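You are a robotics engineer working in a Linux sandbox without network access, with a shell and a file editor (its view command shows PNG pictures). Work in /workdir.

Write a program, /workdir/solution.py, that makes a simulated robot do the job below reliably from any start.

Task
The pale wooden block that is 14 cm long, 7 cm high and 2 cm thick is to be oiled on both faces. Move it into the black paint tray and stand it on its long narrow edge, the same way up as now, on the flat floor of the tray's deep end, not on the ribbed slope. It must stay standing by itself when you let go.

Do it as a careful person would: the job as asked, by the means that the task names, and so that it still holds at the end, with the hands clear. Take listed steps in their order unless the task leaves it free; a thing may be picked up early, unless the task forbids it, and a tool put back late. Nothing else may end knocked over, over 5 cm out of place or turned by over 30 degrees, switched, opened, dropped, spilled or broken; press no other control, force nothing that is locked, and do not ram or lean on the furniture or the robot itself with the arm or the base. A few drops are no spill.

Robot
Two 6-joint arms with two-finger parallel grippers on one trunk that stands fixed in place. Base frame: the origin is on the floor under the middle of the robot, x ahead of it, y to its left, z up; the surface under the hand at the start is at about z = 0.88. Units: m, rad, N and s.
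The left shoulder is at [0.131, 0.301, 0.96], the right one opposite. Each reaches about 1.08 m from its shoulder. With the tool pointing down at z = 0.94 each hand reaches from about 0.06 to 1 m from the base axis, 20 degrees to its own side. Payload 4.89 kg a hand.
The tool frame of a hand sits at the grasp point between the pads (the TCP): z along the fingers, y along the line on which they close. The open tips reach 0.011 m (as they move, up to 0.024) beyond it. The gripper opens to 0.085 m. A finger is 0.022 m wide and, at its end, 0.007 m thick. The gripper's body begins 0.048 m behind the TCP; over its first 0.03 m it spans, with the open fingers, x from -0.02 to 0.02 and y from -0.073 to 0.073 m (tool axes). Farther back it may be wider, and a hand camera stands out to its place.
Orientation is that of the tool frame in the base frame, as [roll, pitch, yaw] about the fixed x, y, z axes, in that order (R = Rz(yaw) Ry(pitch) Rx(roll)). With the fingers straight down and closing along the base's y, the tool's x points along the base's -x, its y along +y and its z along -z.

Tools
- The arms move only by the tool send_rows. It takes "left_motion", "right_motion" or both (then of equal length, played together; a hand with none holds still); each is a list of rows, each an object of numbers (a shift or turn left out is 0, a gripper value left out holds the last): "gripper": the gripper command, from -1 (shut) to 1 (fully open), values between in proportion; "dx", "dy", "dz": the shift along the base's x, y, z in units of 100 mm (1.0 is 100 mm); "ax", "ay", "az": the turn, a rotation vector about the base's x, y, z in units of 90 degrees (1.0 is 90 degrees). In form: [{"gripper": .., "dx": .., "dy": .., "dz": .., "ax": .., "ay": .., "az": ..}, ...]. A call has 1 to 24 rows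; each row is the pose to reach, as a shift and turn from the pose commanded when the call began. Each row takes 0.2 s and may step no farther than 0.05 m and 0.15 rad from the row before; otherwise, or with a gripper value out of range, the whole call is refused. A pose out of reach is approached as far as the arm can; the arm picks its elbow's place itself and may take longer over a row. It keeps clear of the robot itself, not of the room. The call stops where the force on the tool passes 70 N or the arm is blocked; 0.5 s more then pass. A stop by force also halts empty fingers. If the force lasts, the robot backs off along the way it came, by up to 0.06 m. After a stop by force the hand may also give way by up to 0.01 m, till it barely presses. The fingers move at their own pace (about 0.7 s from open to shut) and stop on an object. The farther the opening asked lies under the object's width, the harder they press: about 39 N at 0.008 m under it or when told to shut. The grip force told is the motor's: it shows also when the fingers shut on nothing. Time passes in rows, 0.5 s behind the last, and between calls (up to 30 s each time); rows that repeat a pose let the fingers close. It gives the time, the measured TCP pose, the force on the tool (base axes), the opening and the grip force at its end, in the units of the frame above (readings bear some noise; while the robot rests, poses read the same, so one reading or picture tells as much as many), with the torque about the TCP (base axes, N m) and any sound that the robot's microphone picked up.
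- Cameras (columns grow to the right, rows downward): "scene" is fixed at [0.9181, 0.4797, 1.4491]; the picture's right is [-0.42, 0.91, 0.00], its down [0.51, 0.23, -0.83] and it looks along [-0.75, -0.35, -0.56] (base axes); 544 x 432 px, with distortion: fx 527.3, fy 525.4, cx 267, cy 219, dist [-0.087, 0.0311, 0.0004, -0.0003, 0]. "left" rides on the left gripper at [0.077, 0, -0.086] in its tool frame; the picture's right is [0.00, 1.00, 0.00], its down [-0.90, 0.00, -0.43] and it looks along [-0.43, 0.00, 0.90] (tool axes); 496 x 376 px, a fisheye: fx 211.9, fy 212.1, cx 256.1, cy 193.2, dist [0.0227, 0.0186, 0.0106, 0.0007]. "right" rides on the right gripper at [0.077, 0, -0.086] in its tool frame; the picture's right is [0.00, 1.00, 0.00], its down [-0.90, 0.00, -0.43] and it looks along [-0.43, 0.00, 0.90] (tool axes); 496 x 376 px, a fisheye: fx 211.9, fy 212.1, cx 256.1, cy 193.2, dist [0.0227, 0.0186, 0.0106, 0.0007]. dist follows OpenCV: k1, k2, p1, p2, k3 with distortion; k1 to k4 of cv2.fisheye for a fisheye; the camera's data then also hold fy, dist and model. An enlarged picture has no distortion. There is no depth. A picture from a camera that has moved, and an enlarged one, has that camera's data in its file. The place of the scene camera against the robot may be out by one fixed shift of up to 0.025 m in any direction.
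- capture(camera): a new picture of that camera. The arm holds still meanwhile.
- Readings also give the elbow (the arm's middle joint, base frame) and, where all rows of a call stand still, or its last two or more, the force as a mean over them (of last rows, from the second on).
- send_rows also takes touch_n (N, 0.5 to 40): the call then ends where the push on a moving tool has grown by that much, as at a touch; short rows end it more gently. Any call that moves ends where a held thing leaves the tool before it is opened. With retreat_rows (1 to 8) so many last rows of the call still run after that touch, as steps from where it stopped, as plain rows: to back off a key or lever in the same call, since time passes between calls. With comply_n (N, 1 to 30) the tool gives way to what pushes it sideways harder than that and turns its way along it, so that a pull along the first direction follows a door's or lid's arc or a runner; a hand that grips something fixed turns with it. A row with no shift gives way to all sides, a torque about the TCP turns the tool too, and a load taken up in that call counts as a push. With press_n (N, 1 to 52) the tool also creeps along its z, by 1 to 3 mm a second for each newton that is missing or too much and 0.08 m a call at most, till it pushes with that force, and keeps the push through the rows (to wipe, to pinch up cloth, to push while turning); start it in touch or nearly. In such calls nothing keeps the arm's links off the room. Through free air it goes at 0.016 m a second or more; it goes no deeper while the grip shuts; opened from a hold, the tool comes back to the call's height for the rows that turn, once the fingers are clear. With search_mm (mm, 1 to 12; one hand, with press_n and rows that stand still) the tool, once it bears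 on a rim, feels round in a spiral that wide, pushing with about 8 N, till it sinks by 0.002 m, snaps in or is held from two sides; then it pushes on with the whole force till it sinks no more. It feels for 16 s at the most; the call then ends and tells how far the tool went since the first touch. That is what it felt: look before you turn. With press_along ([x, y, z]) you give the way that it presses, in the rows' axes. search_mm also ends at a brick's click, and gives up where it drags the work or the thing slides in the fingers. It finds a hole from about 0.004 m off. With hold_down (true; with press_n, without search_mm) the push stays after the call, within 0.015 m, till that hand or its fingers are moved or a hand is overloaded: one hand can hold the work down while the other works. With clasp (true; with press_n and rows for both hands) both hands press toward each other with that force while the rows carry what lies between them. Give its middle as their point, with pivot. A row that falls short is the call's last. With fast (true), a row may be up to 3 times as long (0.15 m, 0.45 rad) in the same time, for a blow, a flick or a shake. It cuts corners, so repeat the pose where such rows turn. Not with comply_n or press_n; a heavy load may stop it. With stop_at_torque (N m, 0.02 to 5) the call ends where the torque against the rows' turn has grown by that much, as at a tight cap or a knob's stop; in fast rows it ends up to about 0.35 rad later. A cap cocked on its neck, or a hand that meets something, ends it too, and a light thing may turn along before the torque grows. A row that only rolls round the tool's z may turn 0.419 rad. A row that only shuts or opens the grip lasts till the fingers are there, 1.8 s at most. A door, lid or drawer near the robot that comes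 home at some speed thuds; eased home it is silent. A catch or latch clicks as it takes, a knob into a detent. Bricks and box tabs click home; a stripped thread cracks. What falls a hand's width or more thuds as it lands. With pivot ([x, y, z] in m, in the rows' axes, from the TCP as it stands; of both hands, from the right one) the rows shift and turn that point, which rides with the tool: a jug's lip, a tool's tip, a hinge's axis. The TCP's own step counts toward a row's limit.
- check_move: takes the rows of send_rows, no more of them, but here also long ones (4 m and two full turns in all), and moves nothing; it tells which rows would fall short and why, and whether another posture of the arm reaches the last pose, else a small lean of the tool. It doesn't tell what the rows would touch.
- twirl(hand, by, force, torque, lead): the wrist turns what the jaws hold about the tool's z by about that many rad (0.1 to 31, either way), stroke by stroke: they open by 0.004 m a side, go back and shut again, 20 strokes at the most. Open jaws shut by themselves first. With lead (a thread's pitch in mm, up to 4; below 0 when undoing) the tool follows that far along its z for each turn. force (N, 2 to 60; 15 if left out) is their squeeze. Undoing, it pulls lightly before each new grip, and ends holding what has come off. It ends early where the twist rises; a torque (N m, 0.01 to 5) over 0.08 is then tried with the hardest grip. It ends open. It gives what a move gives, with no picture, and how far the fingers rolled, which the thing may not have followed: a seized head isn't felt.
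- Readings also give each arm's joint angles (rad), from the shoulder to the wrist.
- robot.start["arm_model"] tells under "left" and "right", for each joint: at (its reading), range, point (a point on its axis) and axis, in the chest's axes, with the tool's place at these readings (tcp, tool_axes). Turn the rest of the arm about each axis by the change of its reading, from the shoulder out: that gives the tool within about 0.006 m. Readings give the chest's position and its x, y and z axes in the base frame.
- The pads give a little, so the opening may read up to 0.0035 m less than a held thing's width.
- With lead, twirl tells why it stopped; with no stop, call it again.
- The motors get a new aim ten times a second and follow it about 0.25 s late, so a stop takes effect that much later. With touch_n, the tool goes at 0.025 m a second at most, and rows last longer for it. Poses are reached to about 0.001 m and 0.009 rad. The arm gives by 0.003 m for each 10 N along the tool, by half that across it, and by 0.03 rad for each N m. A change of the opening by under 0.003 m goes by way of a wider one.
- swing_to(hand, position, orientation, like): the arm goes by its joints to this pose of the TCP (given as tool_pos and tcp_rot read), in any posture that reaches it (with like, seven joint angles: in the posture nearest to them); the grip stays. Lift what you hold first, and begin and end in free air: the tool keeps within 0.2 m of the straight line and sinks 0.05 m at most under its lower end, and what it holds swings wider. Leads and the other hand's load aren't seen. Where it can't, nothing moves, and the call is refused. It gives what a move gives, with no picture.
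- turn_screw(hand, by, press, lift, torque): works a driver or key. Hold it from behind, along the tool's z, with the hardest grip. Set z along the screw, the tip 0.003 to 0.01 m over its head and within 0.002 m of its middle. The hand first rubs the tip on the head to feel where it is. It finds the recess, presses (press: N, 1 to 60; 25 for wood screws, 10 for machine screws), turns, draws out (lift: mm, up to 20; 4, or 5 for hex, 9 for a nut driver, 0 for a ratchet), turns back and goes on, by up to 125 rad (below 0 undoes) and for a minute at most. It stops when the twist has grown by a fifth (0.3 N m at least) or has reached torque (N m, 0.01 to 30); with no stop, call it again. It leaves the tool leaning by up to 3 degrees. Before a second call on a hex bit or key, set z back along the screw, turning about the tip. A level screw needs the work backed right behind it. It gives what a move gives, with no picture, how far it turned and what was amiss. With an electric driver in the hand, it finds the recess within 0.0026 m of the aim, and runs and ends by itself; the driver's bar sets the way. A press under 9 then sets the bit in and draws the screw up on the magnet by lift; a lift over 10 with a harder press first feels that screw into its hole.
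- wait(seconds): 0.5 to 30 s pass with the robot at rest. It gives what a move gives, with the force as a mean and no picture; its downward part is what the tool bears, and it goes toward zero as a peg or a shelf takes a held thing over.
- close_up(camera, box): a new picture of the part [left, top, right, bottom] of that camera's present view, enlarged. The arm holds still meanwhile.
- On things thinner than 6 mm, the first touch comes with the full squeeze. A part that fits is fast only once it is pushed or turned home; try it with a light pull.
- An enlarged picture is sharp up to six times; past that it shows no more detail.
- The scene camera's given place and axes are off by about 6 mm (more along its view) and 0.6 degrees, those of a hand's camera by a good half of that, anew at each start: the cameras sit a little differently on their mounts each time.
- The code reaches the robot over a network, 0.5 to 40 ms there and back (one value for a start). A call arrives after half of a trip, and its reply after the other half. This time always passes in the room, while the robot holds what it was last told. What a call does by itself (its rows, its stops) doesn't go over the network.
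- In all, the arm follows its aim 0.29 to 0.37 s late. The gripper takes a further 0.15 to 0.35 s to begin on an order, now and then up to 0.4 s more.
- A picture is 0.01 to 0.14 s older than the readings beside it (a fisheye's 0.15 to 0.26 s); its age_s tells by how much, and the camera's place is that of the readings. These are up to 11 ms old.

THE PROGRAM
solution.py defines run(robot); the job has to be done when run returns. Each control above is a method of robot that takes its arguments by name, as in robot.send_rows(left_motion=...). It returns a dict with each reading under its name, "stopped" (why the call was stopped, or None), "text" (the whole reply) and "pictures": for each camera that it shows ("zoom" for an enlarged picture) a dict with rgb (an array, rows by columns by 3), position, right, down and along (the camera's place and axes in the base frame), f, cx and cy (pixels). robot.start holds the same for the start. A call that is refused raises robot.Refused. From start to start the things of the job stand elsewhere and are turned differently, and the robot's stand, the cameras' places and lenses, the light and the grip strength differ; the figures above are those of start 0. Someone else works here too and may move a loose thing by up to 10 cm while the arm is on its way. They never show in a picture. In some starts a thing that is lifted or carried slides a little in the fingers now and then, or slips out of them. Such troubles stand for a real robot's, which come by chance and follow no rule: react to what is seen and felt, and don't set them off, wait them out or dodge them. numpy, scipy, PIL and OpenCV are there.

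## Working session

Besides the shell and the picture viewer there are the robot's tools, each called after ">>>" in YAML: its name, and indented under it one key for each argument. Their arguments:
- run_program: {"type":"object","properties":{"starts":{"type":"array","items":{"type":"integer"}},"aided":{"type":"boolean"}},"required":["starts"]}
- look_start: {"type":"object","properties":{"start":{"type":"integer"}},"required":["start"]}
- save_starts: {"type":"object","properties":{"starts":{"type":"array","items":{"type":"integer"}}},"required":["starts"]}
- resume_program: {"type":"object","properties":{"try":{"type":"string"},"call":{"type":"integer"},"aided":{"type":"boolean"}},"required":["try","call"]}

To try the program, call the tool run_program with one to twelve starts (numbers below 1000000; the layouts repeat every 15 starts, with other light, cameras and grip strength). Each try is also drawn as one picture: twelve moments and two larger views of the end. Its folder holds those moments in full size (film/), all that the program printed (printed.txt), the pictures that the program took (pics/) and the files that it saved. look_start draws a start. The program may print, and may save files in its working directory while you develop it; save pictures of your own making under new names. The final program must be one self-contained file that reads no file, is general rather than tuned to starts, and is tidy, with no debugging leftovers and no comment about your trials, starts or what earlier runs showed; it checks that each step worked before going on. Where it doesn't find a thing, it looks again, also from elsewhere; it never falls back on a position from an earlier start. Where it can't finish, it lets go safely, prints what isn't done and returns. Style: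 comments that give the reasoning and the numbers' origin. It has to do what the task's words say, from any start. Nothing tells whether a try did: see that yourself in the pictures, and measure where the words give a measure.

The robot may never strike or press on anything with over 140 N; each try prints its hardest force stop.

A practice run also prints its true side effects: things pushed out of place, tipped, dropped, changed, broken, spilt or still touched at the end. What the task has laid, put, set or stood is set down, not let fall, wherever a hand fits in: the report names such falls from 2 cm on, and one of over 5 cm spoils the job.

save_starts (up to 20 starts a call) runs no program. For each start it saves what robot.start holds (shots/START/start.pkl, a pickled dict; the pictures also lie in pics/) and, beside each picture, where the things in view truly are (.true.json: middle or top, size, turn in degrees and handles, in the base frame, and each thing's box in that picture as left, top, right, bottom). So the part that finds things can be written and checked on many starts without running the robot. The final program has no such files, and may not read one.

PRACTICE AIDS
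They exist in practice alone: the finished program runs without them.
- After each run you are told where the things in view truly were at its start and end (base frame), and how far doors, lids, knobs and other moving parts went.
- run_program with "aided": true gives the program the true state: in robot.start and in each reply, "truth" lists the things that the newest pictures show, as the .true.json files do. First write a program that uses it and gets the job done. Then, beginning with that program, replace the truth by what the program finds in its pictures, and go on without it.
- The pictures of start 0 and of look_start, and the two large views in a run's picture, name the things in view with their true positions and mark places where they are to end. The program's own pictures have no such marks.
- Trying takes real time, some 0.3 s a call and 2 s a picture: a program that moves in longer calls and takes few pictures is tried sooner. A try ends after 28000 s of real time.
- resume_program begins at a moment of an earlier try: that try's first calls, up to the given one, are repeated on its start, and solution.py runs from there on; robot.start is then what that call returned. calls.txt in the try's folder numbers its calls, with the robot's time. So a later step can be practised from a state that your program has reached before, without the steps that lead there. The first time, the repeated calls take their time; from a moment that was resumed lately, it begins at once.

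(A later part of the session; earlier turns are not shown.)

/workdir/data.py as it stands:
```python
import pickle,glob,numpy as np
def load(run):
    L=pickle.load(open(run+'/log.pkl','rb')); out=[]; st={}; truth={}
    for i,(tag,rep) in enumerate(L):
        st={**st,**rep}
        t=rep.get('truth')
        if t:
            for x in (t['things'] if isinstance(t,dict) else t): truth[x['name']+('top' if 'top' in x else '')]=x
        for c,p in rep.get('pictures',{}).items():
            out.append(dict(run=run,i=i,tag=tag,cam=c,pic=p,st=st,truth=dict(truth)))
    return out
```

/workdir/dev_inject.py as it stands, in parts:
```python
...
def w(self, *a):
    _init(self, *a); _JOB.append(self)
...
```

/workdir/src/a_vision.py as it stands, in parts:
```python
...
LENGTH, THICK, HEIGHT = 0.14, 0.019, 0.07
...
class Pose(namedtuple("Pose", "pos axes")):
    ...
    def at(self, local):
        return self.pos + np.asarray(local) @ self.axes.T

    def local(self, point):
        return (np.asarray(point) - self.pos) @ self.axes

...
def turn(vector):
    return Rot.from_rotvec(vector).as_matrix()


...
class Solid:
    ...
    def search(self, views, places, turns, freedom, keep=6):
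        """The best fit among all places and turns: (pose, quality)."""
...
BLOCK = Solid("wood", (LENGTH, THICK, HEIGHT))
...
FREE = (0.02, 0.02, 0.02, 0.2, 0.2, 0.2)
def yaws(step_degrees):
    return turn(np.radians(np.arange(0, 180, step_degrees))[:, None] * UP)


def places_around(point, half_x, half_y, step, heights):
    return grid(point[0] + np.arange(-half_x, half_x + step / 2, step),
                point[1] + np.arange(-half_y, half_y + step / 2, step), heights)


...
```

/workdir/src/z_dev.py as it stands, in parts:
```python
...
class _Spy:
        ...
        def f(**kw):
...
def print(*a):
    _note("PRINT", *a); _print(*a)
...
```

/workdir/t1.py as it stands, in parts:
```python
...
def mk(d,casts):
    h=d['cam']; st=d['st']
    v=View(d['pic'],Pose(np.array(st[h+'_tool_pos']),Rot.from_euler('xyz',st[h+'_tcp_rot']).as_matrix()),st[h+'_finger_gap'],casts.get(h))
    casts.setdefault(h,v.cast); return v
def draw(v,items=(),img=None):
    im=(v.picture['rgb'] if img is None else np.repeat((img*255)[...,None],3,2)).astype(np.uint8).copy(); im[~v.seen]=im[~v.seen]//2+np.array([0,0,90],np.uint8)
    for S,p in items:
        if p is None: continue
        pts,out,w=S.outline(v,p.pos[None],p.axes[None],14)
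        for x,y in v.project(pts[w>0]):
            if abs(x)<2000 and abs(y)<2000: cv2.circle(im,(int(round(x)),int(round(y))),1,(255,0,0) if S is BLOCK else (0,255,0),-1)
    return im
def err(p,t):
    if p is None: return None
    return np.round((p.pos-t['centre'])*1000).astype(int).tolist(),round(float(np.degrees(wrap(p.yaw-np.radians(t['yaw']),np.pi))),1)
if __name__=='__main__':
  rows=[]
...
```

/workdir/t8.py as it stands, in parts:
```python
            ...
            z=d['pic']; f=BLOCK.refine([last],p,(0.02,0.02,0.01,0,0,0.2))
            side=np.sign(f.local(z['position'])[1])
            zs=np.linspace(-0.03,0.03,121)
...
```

>>> run_program:
  starts: [120,121,122,123,124,125,126,127,128,129,130,131]
  aided: true

```text
start 120: the program ran to its end; ended at 38 s after 32 calls; force stops 0; side effects: vise block tipped; picture: runs/011_start120/film.png
truly, at the start (base frame, m): maple offcut middle [0.385, 0.424, 0.915], turned 165.0 degrees; paint tray top [0.439, 0.042, 0.884], turned -94.0 degrees; paint tray middle [0.432, -0.063, 0.912], turned -94.0 degrees; ear defenders middle [0.42, 0.65, 0.921], turned 90.0 degrees; maple end panel middle [0.72, 0.32, 0.889], turned 88.0 degrees; brad nailer safety tip middle [0.968, 0.102, 1.084], slid to -0.0 (shut 0.0, open 0.006); cedar shim middle [0.9, 0.2, 0.884], turned 94.0 degrees; panel with scribe moulding middle [0.72, 0.62, 0.893], turned -179.0 degrees
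truly, at the end (base frame, m): maple offcut middle [0.421, 0.176, 0.889], turned 177.0 degrees; paint tray top [0.439, 0.042, 0.884], turned -94.0 degrees; paint tray middle [0.432, -0.063, 0.912], turned -94.0 degrees; hanging cleat middle [0.66, -0.5, 0.889], turned 87.0 degrees; drawer bottom screw 4 middle [0.61, -0.797, 0.975], slid to 0.0 (shut -0.001, open 0.019)
truly, parts that move: brad nailer safety tip slides from 0 (shut) to 6 (open) mm: -0 at the start, -0 to -0 on the way, -0 at the end; drawer bottom screw 4 slides from -1 (shut) to 19 (open) mm: 0 at the start, 0 to 0 on the way, 0 at the end

start 121: the program ran to its end; ended at 39 s after 32 calls; force stops 0; side effects: none; picture: runs/011_start121/film.png
truly, at the start (base frame, m): maple offcut middle [0.51, 0.253, 0.915], turned 137.0 degrees; paint tray top [0.458, -0.077, 0.884], turned 9.0 degrees; paint tray middle [0.562, -0.061, 0.912], turned 9.0 degrees; maple end panel middle [0.72, 0.32, 0.889], turned 88.0 degrees; ear defenders middle [0.42, 0.65, 0.921], turned 90.0 degrees; corner glue block middle [0.9, -0.185, 0.895], turned 95.0 degrees
truly, at the end (base frame, m): maple offcut middle [0.467, -0.013, 0.948], turned 99.0 degrees; paint tray top [0.457, -0.076, 0.884], turned 9.0 degrees; paint tray middle [0.561, -0.06, 0.912], turned 9.0 degrees; hanging cleat middle [0.66, -0.5, 0.889], turned 87.0 degrees; drawer bottom screw 4 middle [0.61, -0.797, 0.975], slid to 0.0 (shut -0.001, open 0.019); dowel 1 middle [0.833, -0.56, 0.93], slid to 0.0 (shut -0.001, open 0.015); dowel 2 middle [0.83, -0.48, 0.93], slid to 0.0 (shut -0.001, open 0.015); dowel 3 middle [0.827, -0.4, 0.93], slid to 0.0 (shut -0.001, open 0.015); dowelled rail middle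 [0.83, -0.48, 0.899], turned 92.0 degrees; drawer bottom screw 3 middle [0.815, -0.783, 0.975], slid to 0.0 (shut -0.001, open 0.019); spring clamp middle [0.431, -0.82, 0.892], turned 160.0 degrees
truly, parts that move: brad nailer safety tip slides from 0 (shut) to 6 (open) mm: -0 at the start, -0 to -0 on the way, -0 at the end; dowel 2 slides from -1 (shut) to 15 (open) mm: 0 at the start, 0 to 0 on the way, 0 at the end; dowel 3 slides from -1 (shut) to 15 (open) mm: 0 at the start, 0 to 0 on the way, 0 at the end; dowel 1 slides from -1 (shut) to 15 (open) mm: 0 at the start, 0 to 0 on the way, 0 at the end; drawer bottom screw 4 slides from -1 (shut) to 19 (open) mm: 0 at the start, 0 to 0 on the way, 0 at the end; drawer bottom screw 3 slides from -1 (shut) to 19 (open) mm: 0 at the start, 0 to 0 on the way, 0 at the end

start 122: the program crashed; ended at 12 s after 8 calls; force stops 0; side effects: none; picture: runs/011_start122/film.png
truly, at the start (base frame, m): maple offcut middle [0.404, 0.524, 0.915], turned -168.0 degrees; paint tray top [0.66, 0.022, 0.884], turned -101.0 degrees; ear defenders middle [0.42, 0.7, 0.921], turned 90.0 degrees; paint tray middle [0.64, -0.082, 0.912], turned -101.0 degrees; panel with scribe moulding middle [0.72, 0.67, 0.893], turned -179.0 degrees
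truly, at the end (base frame, m): maple offcut middle [0.404, 0.524, 0.915], turned -168.0 degrees; paint tray top [0.66, 0.022, 0.884], turned -101.0 degrees; paint tray middle [0.64, -0.082, 0.912], turned -101.0 degrees; dowel 3 middle [0.827, -0.35, 0.93], slid to 0.0 (shut -0.001, open 0.015); upturned drawer box middle [0.72, -0.85, 0.924], turned 94.0 degrees; dowel 2 middle [0.83, -0.43, 0.93], slid to 0.0 (shut -0.001, open 0.015); hanging cleat middle [0.66, -0.45, 0.889], turned 87.0 degrees; dowelled rail middle [0.83, -0.43, 0.899], turned 92.0 degrees; drawer bottom screw 2 middle [0.625, -0.967, 0.975], slid to 0.0 (shut -0.001, open 0.019); dowel 1 middle [0.833, -0.51, 0.93], slid to 0.0 (shut -0.001, open 0.015); corner glue block middle [0.947, -0.07, 0.895], turned 95.0 degrees; spring clamp middle [0.431, -0.77, 0.892], turned 160.0 degrees; cordless driver chuck middle [0.976, -0.778, 1.084], turned to -0.0 degrees (shut 0.0, open 360.0); drawer bottom screw 1 middle [0.831, -0.952, 0.975], slid to 0.0 (shut -0.001, open 0.019); flat carpenter pencil middle [0.9, -0.63, 0.883], turned 160.0 degrees; cordless drill chuck middle [0.963, -0.924, 1.084], turned to -0.0 degrees (shut 0.0, open 360.0)
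truly, parts that move: brad nailer safety tip slides from 0 (shut) to 6 (open) mm: -0 at the start, -0 to -0 on the way, -0 at the end; dowel 3 slides from -1 (shut) to 15 (open) mm: 0 at the start, 0 to 0 on the way, 0 at the end; drawer bottom screw 3 slides from -1 (shut) to 19 (open) mm: 0 at the start, 0 to 0 on the way, 0 at the end; dowel 2 slides from -1 (shut) to 15 (open) mm: 0 at the start, 0 to 0 on the way, 0 at the end; dowel 1 slides from -1 (shut) to 15 (open) mm: 0 at the start, 0 to 0 on the way, 0 at the end; cordless driver chuck turns from 0 (shut) to 360 (open) degrees: -0 at the start, -0 to -0 on the way, -0 at the end; glue gun trigger slides from 0 (shut) to 8 (open) mm: -0 at the start, -0 to -0 on the way, -0 at the end; cordless driver trigger slides from 0 (shut) to 8 (open) mm: -0 at the start, -0 to -0 on the way, -0 at the end
Traceback (most recent call last):
  File "solution.py", line 780, in run
    _run(_Spy(robot))
    ~~~~^^^^^^^^^^^^^
  File "solution.py", line 821, in _run
    job.pick_standing("left")
    ~~~~~~~~~~~~~~~~~^^^^^^^^
  File "solution.py", line 577, in pick_standing
    self.travel(hand, shifted(grasp, above[stage] * UP))
    ~~~~~~~~~~~^^^^^^^^^^^^^^^^^^^^^^^^^^^^^^^^^^^^^^^^^
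  File "solution.py", line 550, in travel
    self.hands.move({hand: goal, other: post}, speed)
    ~~~~~~~~~~~~~~~^^^^^^^^^^^^^^^^^^^^^^^^^^^^^^^^^^
  File "solution.py", line 416, in move
    raise Trouble(f"the {hand} hand fell short of its goal")
<run_path>.Trouble: the left hand fell short of its goal

start 123: the program ran to its end; ended at 30 s after 29 calls; force stops 0; side effects: none; picture: runs/011_start123/film.png
truly, at the start (base frame, m): maple offcut middle [0.544, 0.23, 0.915], turned -35.0 degrees; paint tray top [0.684, -0.08, 0.884], turned -176.0 degrees; paint tray middle [0.579, -0.087, 0.912], turned -176.0 degrees; maple end panel middle [0.77, 0.32, 0.889], turned 88.0 degrees; cedar shim middle [0.95, 0.2, 0.884], turned 94.0 degrees; ear defenders middle [0.47, 0.65, 0.921], turned 90.0 degrees; panel with scribe moulding middle [0.77, 0.62, 0.893], turned -179.0 degrees
truly, at the end (base frame, m): maple offcut middle [0.545, 0.229, 0.915], turned -30.0 degrees; paint tray top [0.684, -0.08, 0.884], turned -176.0 degrees; paint tray middle [0.579, -0.087, 0.912], turned -176.0 degrees; hanging cleat middle [0.71, -0.5, 0.889], turned 87.0 degrees; maple end panel middle [0.77, 0.32, 0.889], turned 88.0 degrees; drawer bottom screw 4 middle [0.66, -0.797, 0.975], slid to 0.0 (shut -0.001, open 0.019); dowel 2 middle [0.88, -0.48, 0.93], slid to 0.0 (shut -0.001, open 0.015); dowel 1 middle [0.883, -0.56, 0.93], slid to 0.0 (shut -0.001, open 0.015); dowel 3 middle [0.877, -0.4, 0.93], slid to 0.0 (shut -0.001, open 0.015); dowelled rail middle [0.88, -0.48, 0.899], turned 92.0 degrees; spring clamp middle [0.481, -0.82, 0.892], turned 160.0 degrees
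truly, parts that move: dowel 2 slides from -1 (shut) to 15 (open) mm: 0 at the start, 0 to 0 on the way, 0 at the end; dowel 1 slides from -1 (shut) to 15 (open) mm: 0 at the start, 0 to 0 on the way, 0 at the end; dowel 3 slides from -1 (shut) to 15 (open) mm: 0 at the start, 0 to 0 on the way, 0 at the end; drawer bottom screw 4 slides from -1 (shut) to 19 (open) mm: 0 at the start, 0 to 0 on the way, 0 at the end

start 124: the program ran to its end; ended at 32 s after 29 calls; force stops 0; side effects: none; picture: runs/011_start124/film.png
truly, at the start (base frame, m): maple offcut middle [0.439, 0.2, 0.915], turned 109.0 degrees; paint tray top [0.381, -0.048, 0.884], turned -11.0 degrees; paint tray middle [0.484, -0.069, 0.912], turned -11.0 degrees; maple end panel middle [0.72, 0.32, 0.889], turned 88.0 degrees; corner glue block middle [0.9, -0.065, 0.895], turned 95.0 degrees; ear defenders middle [0.42, 0.65, 0.921], turned 90.0 degrees; dowel 3 middle [0.827, -0.4, 0.93], slid to 0.0 (shut -0.001, open 0.015); panel with scribe moulding middle [0.72, 0.62, 0.893], turned -179.0 degrees; cedar shim middle [0.9, 0.2, 0.884], turned 94.0 degrees; hanging cleat middle [0.66, -0.5, 0.889], turned 87.0 degrees
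truly, at the end (base frame, m): maple offcut middle [0.439, 0.2, 0.915], turned 112.0 degrees; paint tray top [0.381, -0.048, 0.884], turned -11.0 degrees; paint tray middle [0.484, -0.069, 0.912], turned -11.0 degrees; hanging cleat middle [0.66, -0.5, 0.889], turned 87.0 degrees; drawer bottom screw 4 middle [0.61, -0.797, 0.975], slid to 0.0 (shut -0.001, open 0.019); maple end panel middle [0.72, 0.32, 0.889], turned 88.0 degrees; dowel 2 middle [0.83, -0.48, 0.93], slid to 0.0 (shut -0.001, open 0.015)
truly, parts that move: dowel 3 slides from -1 (shut) to 15 (open) mm: 0 at the start, 0 to 0 on the way, 0 at the end; drawer bottom screw 4 slides from -1 (shut) to 19 (open) mm: 0 at the start, 0 to 0 on the way, 0 at the end; dowel 2 slides from -1 (shut) to 15 (open) mm: 0 at the start, 0 to 0 on the way, 0 at the end

start 125: the program ran to its end; ended at 39 s after 33 calls; force stops 0; side effects: vise block tipped; picture: runs/011_start125/film.png
truly, at the start (base frame, m): maple offcut middle [0.374, 0.241, 0.915], turned -9.0 degrees; paint tray top [0.619, -0.21, 0.884], turned 92.0 degrees; dowel 3 middle [0.777, -0.45, 0.93], slid to 0.0 (shut -0.001, open 0.015); paint tray middle [0.616, -0.105, 0.912], turned 92.0 degrees; corner glue block middle [0.85, -0.225, 0.895], turned 95.0 degrees; maple end panel middle [0.67, 0.27, 0.889], turned 88.0 degrees; dowel 2 middle [0.78, -0.53, 0.93], slid to 0.0 (shut -0.001, open 0.015); hanging cleat middle [0.61, -0.55, 0.889], turned 87.0 degrees; dowelled rail middle [0.78, -0.53, 0.899], turned 92.0 degrees; dowel 1 middle [0.783, -0.61, 0.93], slid to 0.0 (shut -0.001, open 0.015); battery charger cord middle [1.003, -0.222, 0.931]; cedar shim middle [0.85, 0.15, 0.884], turned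 94.0 degrees; battery charger plug middle [1.034, -0.15, 1.0], turned -90.0 degrees; battery pack middle [1.04, -0.4, 0.954], turned -90.0 degrees; panel with scribe moulding middle [0.67, 0.57, 0.893], turned -179.0 degrees; battery charger middle [1.04, -0.43, 0.905], turned -90.0 degrees
truly, at the end (base frame, m): maple offcut middle [0.565, -0.161, 0.905], turned 2.0 degrees; paint tray top [0.619, -0.211, 0.884], turned 92.0 degrees; paint tray middle [0.615, -0.105, 0.912], turned 92.0 degrees; drawer bottom screw 4 middle [0.56, -0.847, 0.975], slid to 0.0 (shut -0.001, open 0.019); hanging cleat middle [0.61, -0.55, 0.889], turned 87.0 degrees; dowel 1 middle [0.783, -0.61, 0.93], slid to 0.0 (shut -0.001, open 0.015); drawer bottom screw 3 middle [0.765, -0.833, 0.975], slid to 0.0 (shut -0.001, open 0.019); dowel 3 middle [0.777, -0.45, 0.93], slid to 0.0 (shut -0.001, open 0.015); corner glue block middle [0.85, -0.225, 0.895], turned 95.0 degrees; dowel 2 middle [0.78, -0.53, 0.93], slid to 0.0 (shut -0.001, open 0.015); dowelled rail middle [0.78, -0.53, 0.899], turned 92.0 degrees; upturned drawer box middle [0.67, -0.95, 0.924], turned 94.0 degrees; flat carpenter pencil middle [0.85, -0.73, 0.883], turned 160.0 degrees; cordless driver chuck middle [0.926, -0.878, 1.084], turned to -0.0 degrees (shut 0.0, open 360.0); spring clamp middle [0.381, -0.87, 0.892], turned 160.0 degrees; brad nailer safety tip middle [0.918, 0.052, 1.084], slid to -0.0 (shut 0.0, open 0.006)
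truly, parts that move: dowel 3 slides from -1 (shut) to 15 (open) mm: 0 at the start, 0 to 0 on the way, 0 at the end; dowel 2 slides from -1 (shut) to 15 (open) mm: 0 at the start, 0 to 0 on the way, 0 at the end; dowel 1 slides from -1 (shut) to 15 (open) mm: 0 at the start, 0 to 0 on the way, 0 at the end; brad nailer trigger slides from 0 (shut) to 8 (open) mm: -0 at the start, -0 to -0 on the way, -0 at the end; orbital sander switch turns from 0 (shut) to 50 (open) degrees: -0 at the start, -0 to -0 on the way, -0 at the end; drawer bottom screw 3 slides from -1 (shut) to 19 (open) mm: 0 at the start, 0 to 0 on the way, 0 at the end; glue gun trigger slides from 0 (shut) to 8 (open) mm: -0 at the start, -0 to -0 on the way, -0 at the end; brad nailer safety tip slides from 0 (shut) to 6 (open) mm: -0 at the start, -0 to -0 on the way, -0 at the end

start 126: the program ran to its end; ended at 37 s after 32 calls; force stops 0; side effects: vise block tipped; vise block was dropped, not set down; picture: runs/011_start126/film.png
truly, at the start (base frame, m): maple offcut middle [0.414, 0.326, 0.915], turned -163.0 degrees; paint tray top [0.433, -0.013, 0.884], turned -65.0 degrees; ear defenders middle [0.42, 0.65, 0.921], turned 90.0 degrees; dowel 3 middle [0.827, -0.4, 0.93], slid to 0.0 (shut -0.001, open 0.015); hanging cleat middle [0.66, -0.5, 0.889], turned 87.0 degrees; panel with scribe moulding middle [0.72, 0.62, 0.893], turned -179.0 degrees; paint tray middle [0.477, -0.109, 0.912], turned -65.0 degrees; dowelled rail middle [0.83, -0.48, 0.899], turned 92.0 degrees; corner glue block middle [0.9, -0.177, 0.895], turned 95.0 degrees; maple end panel middle [0.72, 0.32, 0.889], turned 88.0 degrees; dowel 1 middle [0.833, -0.56, 0.93],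 slid to 0.0 (shut -0.001, open 0.015); battery charger cord middle [1.053, -0.172, 0.931]
truly, at the end (base frame, m): maple offcut middle [0.43, -0.006, 0.893], turned -157.0 degrees; paint tray top [0.433, -0.014, 0.884], turned -65.0 degrees; paint tray middle [0.477, -0.109, 0.912], turned -65.0 degrees; hanging cleat middle [0.66, -0.5, 0.889], turned 87.0 degrees; drawer bottom screw 4 middle [0.61, -0.797, 0.975], slid to 0.0 (shut -0.001, open 0.019); spring clamp middle [0.431, -0.82, 0.892], turned 160.0 degrees; dowel 2 middle [0.83, -0.48, 0.93], slid to 0.0 (shut -0.001, open 0.015); dowel 1 middle [0.833, -0.56, 0.93], slid to 0.0 (shut -0.001, open 0.015)
truly, parts that move: dowel 3 slides from -1 (shut) to 15 (open) mm: 0 at the start, 0 to 0 on the way, 0 at the end; dowel 1 slides from -1 (shut) to 15 (open) mm: 0 at the start, 0 to 0 on the way, 0 at the end; drawer bottom screw 4 slides from -1 (shut) to 19 (open) mm: 0 at the start, 0 to 0 on the way, 0 at the end; dowel 2 slides from -1 (shut) to 15 (open) mm: 0 at the start, 0 to 0 on the way, 0 at the end

start 127: the program ran to its end; ended at 40 s after 32 calls; force stops 0; side effects: vise block tipped; vise block was dropped, not set down; picture: runs/011_start127/film.png
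truly, at the start (base frame, m): maple offcut middle [0.372, 0.251, 0.915], turned -29.0 degrees; paint tray top [0.49, -0.167, 0.884], turned 30.0 degrees; paint tray middle [0.582, -0.115, 0.912], turned 30.0 degrees; dowel 3 middle [0.827, -0.4, 0.93], slid to 0.0 (shut -0.001, open 0.015); hanging cleat middle [0.66, -0.5, 0.889], turned 87.0 degrees; maple end panel middle [0.72, 0.32, 0.889], turned 88.0 degrees; dowel 2 middle [0.83, -0.48, 0.93], slid to 0.0 (shut -0.001, open 0.015); corner glue block middle [0.855, -0.12, 0.895], turned 95.0 degrees; dowelled rail middle [0.83, -0.48, 0.899], turned 92.0 degrees; dowel 1 middle [0.833, -0.56, 0.93], slid to 0.0 (shut -0.001, open 0.015); cedar shim middle [0.9, 0.2, 0.884], turned 94.0 degrees; panel with scribe moulding middle [0.72, 0.62, 0.893], turned -179.0 degrees; ear defenders middle [0.42, 0.65, 0.921], turned 90.0 degrees
truly, at the end (base frame, m): maple offcut middle [0.496, -0.114, 0.907], turned -125.0 degrees; paint tray top [0.487, -0.163, 0.884], turned 29.0 degrees; paint tray middle [0.58, -0.112, 0.912], turned 29.0 degrees; drawer bottom screw 4 middle [0.61, -0.797, 0.975], slid to 0.0 (shut -0.001, open 0.019); hanging cleat middle [0.66, -0.5, 0.889], turned 87.0 degrees; dowel 1 middle [0.833, -0.56, 0.93], slid to 0.0 (shut -0.001, open 0.015); dowel 2 middle [0.83, -0.48, 0.93], slid to 0.0 (shut -0.001, open 0.015); drawer bottom screw 3 middle [0.815, -0.783, 0.975], slid to 0.0 (shut -0.001, open 0.019); dowelled rail middle [0.83, -0.48, 0.899], turned 92.0 degrees; dowel 3 middle [0.827, -0.4, 0.93], slid to 0.0 (shut -0.001, open 0.015); spring clamp middle [0.431, -0.82, 0.892], turned 160.0 degrees; upturned drawer box middle [0.72, -0.9, 0.924], turned 94.0 degrees
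truly, parts that move: dowel 3 slides from -1 (shut) to 15 (open) mm: 0 at the start, 0 to 0 on the way, 0 at the end; dowel 2 slides from -1 (shut) to 15 (open) mm: 0 at the start, 0 to 0 on the way, 0 at the end; dowel 1 slides from -1 (shut) to 15 (open) mm: 0 at the start, 0 to 0 on the way, 0 at the end; brad nailer safety tip slides from 0 (shut) to 6 (open) mm: -0 at the start, -0 to -0 on the way, -0 at the end; drawer bottom screw 3 slides from -1 (shut) to 19 (open) mm: 0 at the start, 0 to 0 on the way, 0 at the end; drawer bottom screw 4 slides from -1 (shut) to 19 (open) mm: 0 at the start, 0 to 0 on the way, 0 at the end

start 128: the program ran to its end; ended at 42 s after 33 calls; force stops 0; side effects: none; picture: runs/011_start128/film.png
truly, at the start (base frame, m): maple offcut middle [0.41, 0.41, 0.915], turned -82.0 degrees; paint tray top [0.49, -0.012, 0.884], turned -111.0 degrees; ear defenders middle [0.42, 0.65, 0.921], turned 90.0 degrees; paint tray middle [0.453, -0.111, 0.912], turned -111.0 degrees; panel with scribe moulding middle [0.72, 0.62, 0.893], turned -179.0 degrees; maple end panel middle [0.72, 0.32, 0.889], turned 88.0 degrees
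truly, at the end (base frame, m): maple offcut middle [0.478, 0.002, 0.919], turned 146.0 degrees; paint tray top [0.49, -0.012, 0.884], turned -111.0 degrees; paint tray middle [0.453, -0.111, 0.912], turned -111.0 degrees; hanging cleat middle [0.66, -0.5, 0.889], turned 87.0 degrees; drawer bottom screw 4 middle [0.61, -0.797, 0.975], slid to 0.0 (shut -0.001, open 0.019); spring clamp middle [0.431, -0.82, 0.892], turned 160.0 degrees
truly, parts that move: drawer bottom screw 4 slides from -1 (shut) to 19 (open) mm: 0 at the start, 0 to 0 on the way, 0 at the end

start 129: the program ran to its end; ended at 40 s after 32 calls; force stops 0; side effects: vise block was dropped, not set down; picture: runs/011_start129/film.png
truly, at the start (base frame, m): maple offcut middle [0.379, 0.221, 0.915], turned 43.0 degrees; paint tray top [0.394, -0.158, 0.884], turned 3.0 degrees; paint tray middle [0.499, -0.152, 0.913], turned 3.0 degrees; maple end panel middle [0.72, 0.32, 0.889], turned 88.0 degrees; hanging cleat middle [0.66, -0.5, 0.889], turned 87.0 degrees; cedar shim middle [0.9, 0.2, 0.884], turned 94.0 degrees; dowel 3 middle [0.827, -0.4, 0.93], slid to 0.0 (shut -0.001, open 0.015); brad nailer safety tip middle [0.968, 0.102, 1.084], slid to -0.0 (shut 0.0, open 0.006); ear defenders middle [0.42, 0.65, 0.921], turned 90.0 degrees; panel with scribe moulding middle [0.72, 0.62, 0.893], turned -179.0 degrees
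truly, at the end (base frame, m): maple offcut middle [0.397, -0.108, 0.919], turned 88.0 degrees; paint tray top [0.394, -0.158, 0.884], turned 3.0 degrees; paint tray middle [0.499, -0.152, 0.912], turned 3.0 degrees; drawer bottom screw 4 middle [0.61, -0.797, 0.975], slid to 0.0 (shut -0.001, open 0.019); hanging cleat middle [0.66, -0.5, 0.889], turned 87.0 degrees; spring clamp middle [0.431, -0.82, 0.892], turned 160.0 degrees; drawer bottom screw 3 middle [0.815, -0.783, 0.975], slid to 0.0 (shut -0.001, open 0.019); dowel 1 middle [0.833, -0.56, 0.93], slid to 0.0 (shut -0.001, open 0.015); upturned drawer box middle [0.72, -0.9, 0.924], turned 94.0 degrees; dowel 2 middle [0.83, -0.48, 0.93], slid to 0.0 (shut -0.001, open 0.015)
truly, parts that move: dowel 3 slides from -1 (shut) to 15 (open) mm: 0 at the start, 0 to 0 on the way, 0 at the end; brad nailer safety tip slides from 0 (shut) to 6 (open) mm: -0 at the start, -0 to -0 on the way, -0 at the end; drawer bottom screw 4 slides from -1 (shut) to 19 (open) mm: 0 at the start, 0 to 0 on the way, 0 at the end; dowel 1 slides from -1 (shut) to 15 (open) mm: 0 at the start, 0 to 0 on the way, 0 at the end; dowel 2 slides from -1 (shut) to 15 (open) mm: 0 at the start, 0 to 0 on the way, 0 at the end; drawer bottom screw 3 slides from -1 (shut) to 19 (open) mm: 0 at the start, 0 to 0 on the way, 0 at the end

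start 130: the program ran to its end; ended at 32 s after 29 calls; force stops 0; side effects: none; picture: runs/011_start130/film.png
truly, at the start (base frame, m): maple offcut middle [0.547, 0.128, 0.915], turned 137.0 degrees; paint tray top [0.456, -0.253, 0.884], turned 89.0 degrees; paint tray middle [0.457, -0.148, 0.913], turned 89.0 degrees; hanging cleat middle [0.71, -0.55, 0.889], turned 87.0 degrees; dowel 3 middle [0.877, -0.45, 0.93], slid to 0.0 (shut -0.001, open 0.015); dowel 2 middle [0.88, -0.53, 0.93], slid to 0.0 (shut -0.001, open 0.015); corner glue block middle [0.835, -0.17, 0.895], turned 95.0 degrees; dowelled rail middle [0.88, -0.53, 0.899], turned 92.0 degrees; maple end panel middle [0.77, 0.27, 0.889], turned 88.0 degrees
truly, at the end (base frame, m): maple offcut middle [0.551, 0.131, 0.915], turned 137.0 degrees; paint tray top [0.456, -0.253, 0.884], turned 89.0 degrees; paint tray middle [0.457, -0.148, 0.913], turned 89.0 degrees; maple end panel middle [0.77, 0.27, 0.889], turned 88.0 degrees; hanging cleat middle [0.71, -0.55, 0.889], turned 87.0 degrees; drawer bottom screw 4 middle [0.66, -0.847, 0.975], slid to 0.0 (shut -0.001, open 0.019); corner glue block middle [0.835, -0.17, 0.895], turned 95.0 degrees; spring clamp middle [0.482, -0.87, 0.892], turned 160.0 degrees
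truly, parts that move: dowel 3 slides from -1 (shut) to 15 (open) mm: 0 at the start, 0 to 0 on the way, 0 at the end; dowel 2 slides from -1 (shut) to 15 (open) mm: 0 at the start, 0 to 0 on the way, 0 at the end; drawer bottom screw 4 slides from -1 (shut) to 19 (open) mm: 0 at the start, 0 to 0 on the way, 0 at the end

start 131: the program ran to its end; ended at 34 s after 32 calls; force stops 0; side effects: vise block tipped; picture: runs/011_start131/film.png
truly, at the start (base frame, m): maple offcut middle [0.51, 0.221, 0.915], turned 148.0 degrees; paint tray top [0.53, 0.055, 0.884], turned -93.0 degrees; paint tray middle [0.525, -0.05, 0.912], turned -93.0 degrees; ear defenders middle [0.42, 0.65, 0.921], turned 90.0 degrees; panel with scribe moulding middle [0.72, 0.62, 0.893], turned -179.0 degrees; maple end panel middle [0.72, 0.32, 0.889], turned 88.0 degrees; corner glue block middle [0.843, -0.12, 0.895], turned 95.0 degrees; bench vise jaw middle [0.72, 0.907, 0.963], slid to 0.0 (shut 0.0, open 0.032)
truly, at the end (base frame, m): maple offcut middle [0.523, 0.181, 0.889], turned 169.0 degrees; paint tray top [0.531, 0.054, 0.884], turned -93.0 degrees; paint tray middle [0.525, -0.051, 0.912], turned -93.0 degrees; hanging cleat middle [0.66, -0.5, 0.889], turned 87.0 degrees; corner glue block middle [0.843, -0.12, 0.895], turned 95.0 degrees; drawer bottom screw 4 middle [0.61, -0.797, 0.975], slid to 0.0 (shut -0.001, open 0.019); dowel 2 middle [0.83, -0.48, 0.93], slid to 0.0 (shut -0.001, open 0.015); dowel 3 middle [0.827, -0.4, 0.93], slid to 0.0 (shut -0.001, open 0.015); dowel 1 middle [0.833, -0.56, 0.93], slid to 0.0 (shut -0.001, open 0.015); dowelled rail middle [0.83, -0.48, 0.899], turned 92.0 degrees; maple end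 panel middle [0.72, 0.32, 0.889], turned 88.0 degrees
truly, parts that move: bench vise jaw slides from 0 (shut) to 32 (open) mm: 0 at the start, 0 to 0 on the way, 0 at the end; brad nailer safety tip slides from 0 (shut) to 6 (open) mm: -0 at the start, -0 to -0 on the way, -0 at the end; dowel 2 slides from -1 (shut) to 15 (open) mm: 0 at the start, 0 to 0 on the way, 0 at the end; dowel 3 slides from -1 (shut) to 15 (open) mm: 0 at the start, 0 to 0 on the way, 0 at the end; dowel 1 slides from -1 (shut) to 15 (open) mm: 0 at the start, 0 to 0 on the way, 0 at the end; drawer bottom screw 4 slides from -1 (shut) to 19 (open) mm: 0 at the start, 0 to 0 on the way, 0 at the end
```

```bash
cd /workdir && for s in 120 121 123 124 125 126 127 128 129 130 131; do echo $s $(grep -h INJECT runs/011_start$s/out.txt) $(grep -h "left the tool" runs/011_start$s/out.txt | cut -c1-50) $(grep "cap left" runs/011_start$s/out.txt | tail -1| cut -c14-60); done; python - <<'EOF'
from t1 import *
rows=[]
for s in (120,121,125,126,127,131):
    D=load(f'runs/011_start{s}'); L=[d for d in D if d['cam']=='left'][-3:]; Z=[d for d in D if d['cam']=='zoom']; R=[d for d in D if d['cam']=='right'][-3:]
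    rows.append(np.hstack([cv2.resize(x['pic']['rgb'],(int(250*x['pic']['rgb'].shape[1]/x['pic']['rgb'].shape[0]),250),interpolation=cv2.INTER_AREA) for x in L+R[:1]]+[cv2.resize(Z[0]['pic']['rgb'],(250,250),interpolation=cv2.INTER_AREA)]))
Image.fromarray(np.vstack(rows)).save('/tmp/a.png')
EOF
```

```text
120 INJECT at [0.421 0.14 1.008] tray-local [-0.201 -0.021 0.096] maple:[0.421, 0.176, 0.889],177.0,t90 paint:[0
121 INJECT at [0.473 0.013 1.009] tray-local [-0.077 0.083 0.097] maple:[0.467, -0.013, 0.948],99.0,t28 paint:[0
123 16 20.5 place/lift/move l[0.5474, 0.2276, 1.0069] maple:[0.545, 0.229, 0.915],-30.0,t0 paint:[0.
124 16 21.1 place/lift/move l[0.4404, 0.1981, 1.0061] maple:[0.439, 0.2, 0.915],112.0,t0 paint:[0.48
125 INJECT at [ 0.565 -0.104 1.008] tray-local [0.001 0.051 0.096] maple:[0.565, -0.161, 0.905],2.0,t110 paint:[0
126 INJECT at [0.43 0.055 1.007] tray-local [-0.168 0.028 0.095] maple:[0.43, -0.006, 0.893],-157.0,t90 paint:[
127 INJECT at [ 0.467 -0.083 1.009] tray-local [-0.082 0.083 0.096] maple:[0.496, -0.114, 0.907],-125.0,t86 paint:
128 INJECT at [0.481 0.037 1.01 ] tray-local [-0.149 -0.028 0.097] maple:[0.478, 0.002, 0.919],146.0,t0 paint:[0.
129 INJECT at [ 0.396 -0.107 1.009] tray-local [-0.102 0.054 0.096] maple:[0.397, -0.108, 0.919],88.0,t0 paint:[0.
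130 16 21.8 place/lift/move l[0.5494, 0.1262, 1.0074] maple:[0.551, 0.131, 0.915],137.0,t0 paint:[0.
131 INJECT at [0.52 0.121 1.008] tray-local [-0.169 -0.01 0.095] maple:[0.523, 0.181, 0.889],169.0,t90 paint:[0
```

View /tmp/a.png

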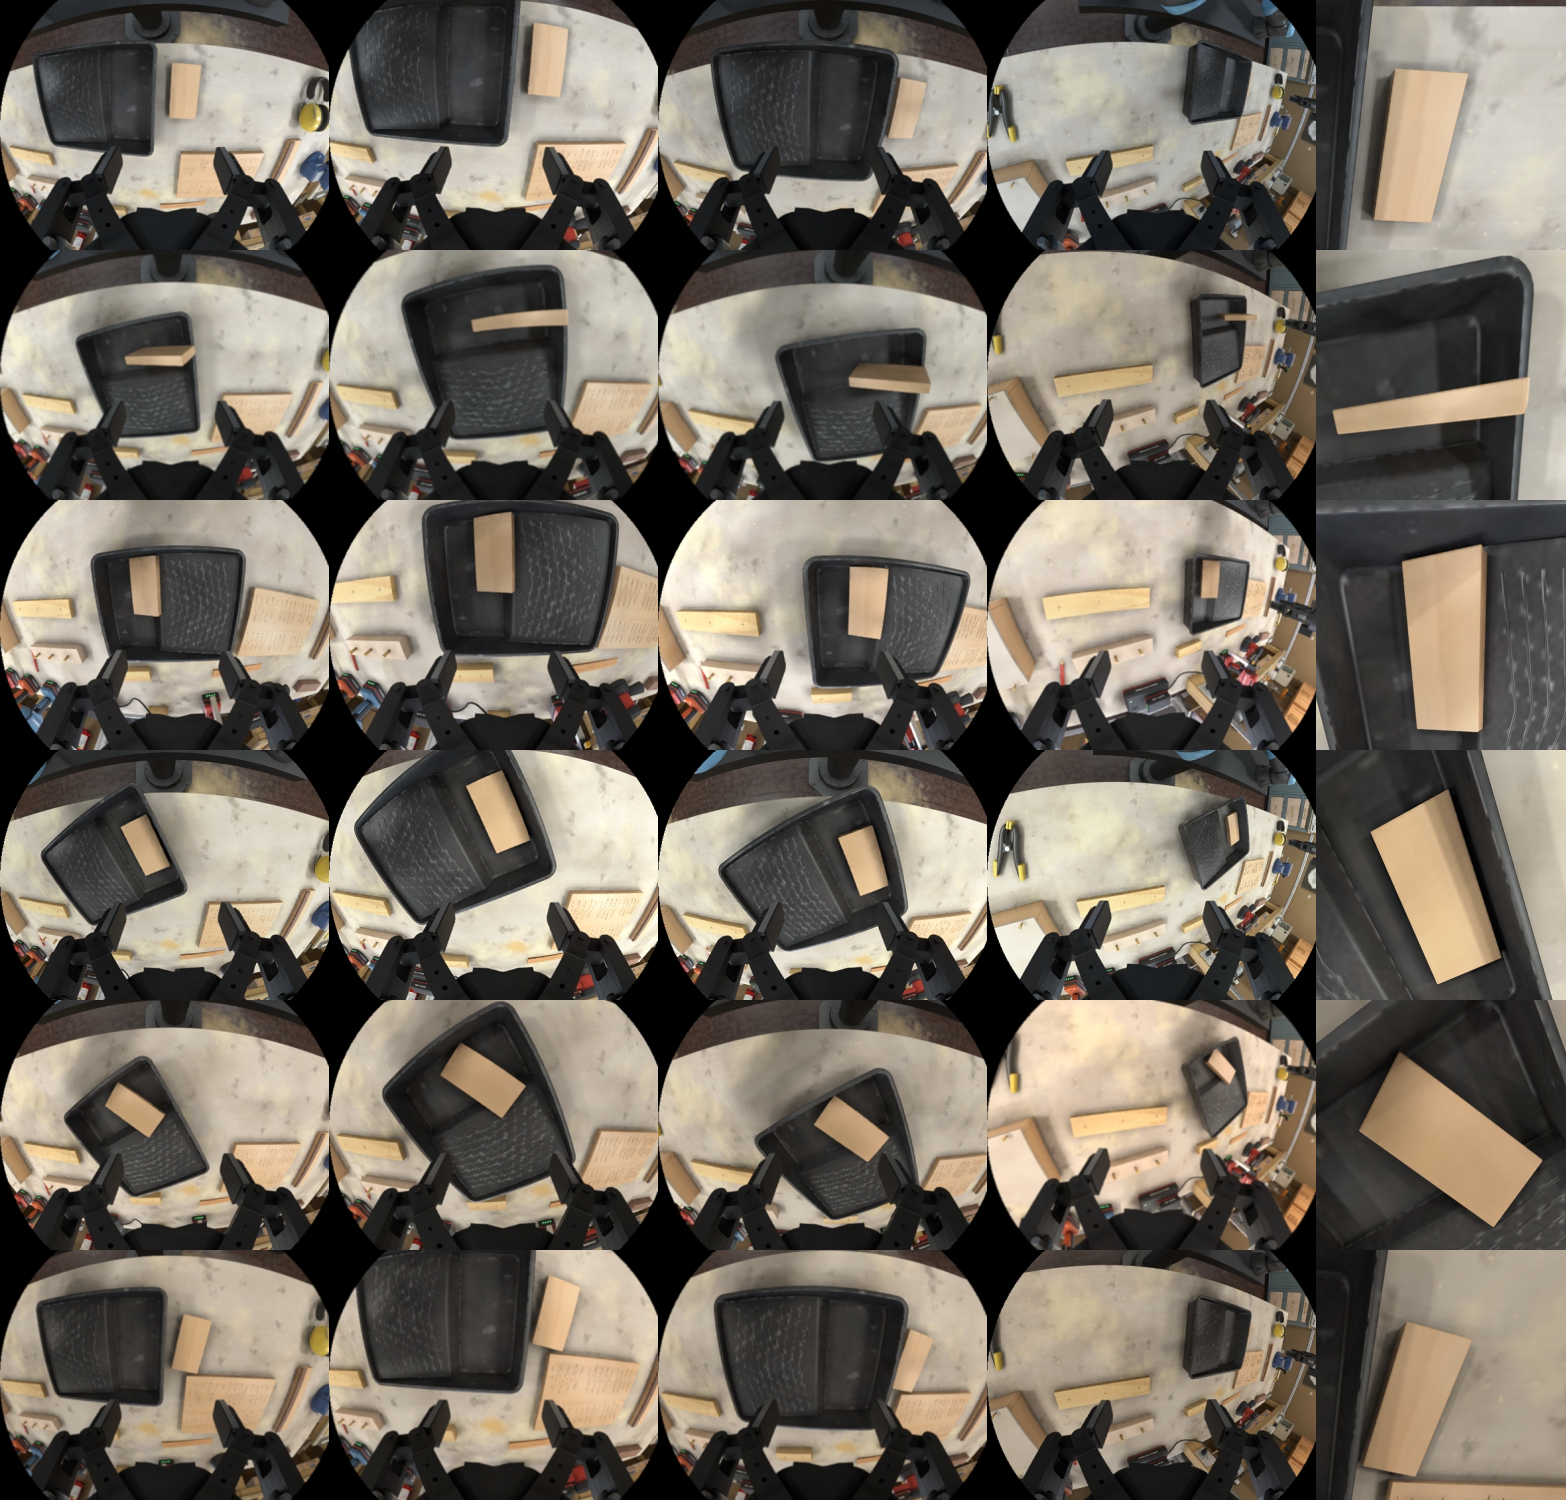

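```bash
cd /workdir && cat > t9.py <<'EOF'
from t1 import *
def attitudes():
    out=[]
    for polar in np.radians(np.arange(0,91,15)):
        for az in np.linspace(0,2*np.pi if polar<1.5 else np.pi,max(1,int(24*np.sin(polar)*(1 if polar<1.5 else .5))),endpoint=False):
            out.append(turn(polar*np.array([np.cos(az),np.sin(az),0]))@yaws(15)@turn((np.pi/2,0,0)))
    return np.concatenate(out)
A=attitudes(); print(len(A))
def face(z,f):
    side=np.sign(f.local(z['position'])[1])
    X,Z=np.meshgrid(np.linspace(-0.06,0.06,240),np.linspace(-0.03,0.03,120))
    P=f.at(np.stack([X,np.full_like(X,side*THICK/2),Z],-1))
    v=(P-z['position'])@np.array([z[k] for k in('right','down','along')]).T
    u=z['cx']+z['f']*v[...,0]/v[...,2]; w=z['cy']+z['f']*v[...,1]/v[...,2]
    return cv2.remap(z['rgb'].astype('f4'),u.astype('f4'),w.astype('f4'),cv2.INTER_LINEAR)
if __name__=='__main__':
  rows=[]
  for s in (120,121,125,126,127,128,129,130,131):
    D=[d for d in load(f'runs/011_start{s}') if d['tag']!='start']; casts={}
    H=[d for d in D if d['cam']!='zoom']; V=[mk(d,casts) for d in H]
    L=[v for d,v in zip(H,V) if d['cam']=='left'][-3:]; Z=[d['pic'] for d in D if d['cam']=='zoom']
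    T=D[-1]['truth']['maple offcut']; c=np.array(T['centre'])+(0.013,-0.024,0)
    t0=time.time()
    b,q=BLOCK.search(L,places_around(c,0.16,0.16,0.01,np.arange(0.89,0.965,0.01)),A,FREE,10)
    print(s,err(b,T),'tilt',round(np.degrees(np.arccos(abs(b.axes[2,2])))),T['tilt'],round(q,2),round(time.time()-t0,1),'z',np.round(b.axes[:,2],1),end=' ')
    ims=[]
    for z in Z:
        im=np.log(face(z,b)+8); g=im.mean(2); h=cv2.GaussianBlur(g,(0,0),1.0)-cv2.GaussianBlur(g,(0,0),3)
        st=np.abs(np.median(h.reshape(120,4,60),axis=2)); d=np.median((im[30:54].mean(0)-im[68:92].mean(0)),axis=0)
        print('| streak',round(float(np.log(np.median(st[:58])/np.median(st[62:]))),2),'step',np.round(d*1000).astype(int),end=' ')
        h=cv2.GaussianBlur(g,(0,0),1.2)-cv2.GaussianBlur(g,(0,0),10); ims.append(np.repeat(np.clip(128+h*4000,0,255)[...,None],3,2).astype('u1'))
    print()
    rows.append(np.hstack([cv2.resize(draw(v,[(BLOCK,b)])[:240],(248,120),interpolation=cv2.INTER_AREA) for v in L]+ims))
  Image.fromarray(np.vstack(rows)).save('/tmp/a.png')
EOF
python t9.py
```

```text
1068
120 ([-4, 0, -2], 0.3) tilt 75 90 0.99 11.8 z [-0.  -1.   0.3] | streak -0.34 step [37 45 66] | streak -0.51 step [28 36 47] 
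121 ([2, 0, -5], -0.2) tilt 27 28 1.0 0.7 z [-0.1  0.5 -0.9] | streak 0.26 step [-166 -163 -151] | streak 0.38 step [58 60 75] 
125 ([0, 4, -3], -0.4) tilt 71 110 1.0 4.6 z [ 0.  -0.9 -0.3] | streak -0.66 step [ -3  -8 -20] | streak -0.55 step [17 16  1] 
126 ([0, 1, 1], 0.3) tilt 86 90 1.0 4.0 z [ 0.4 -0.9  0.1] | streak 2.77 step [-6 -6  6] | streak 2.84 step [-2  1 16] 
127 ([-3, 2, 6], 0.6) tilt 80 86 1.0 7.6 z [ 0.8 -0.6  0.2] | streak -0.01 step [25 28 46] | streak 0.1 step [51 60 74] 
128 ([1, -1, -3], 0.7) tilt 1 0 1.0 0.5 z [ 0.  0. -1.] | streak 2.74 step [-228 -218 -198] | streak -0.19 step [106 116 124] 
129 ([2, 2, 9], 0.5) tilt 4 0 0.99 0.4 z [ 0.1  0.  -1. ] | streak 0.66 step [882 951 934] | streak -0.57 step [179 193 199] 
130 ([0, -2, -10], -0.0) tilt 0 0 1.0 42.0 z [-0. -0. -1.] | streak -0.04 step [-250 -234 -204] | streak -0.28 step [90 84 82] 
131 ([-1, -3, 3], -0.4) tilt 74 90 0.9 63.2 z [ 0.2  0.9 -0.3] | streak 1.05 step [-37 -51 -72] | streak 0.78 step [-26 -43 -55] 
```

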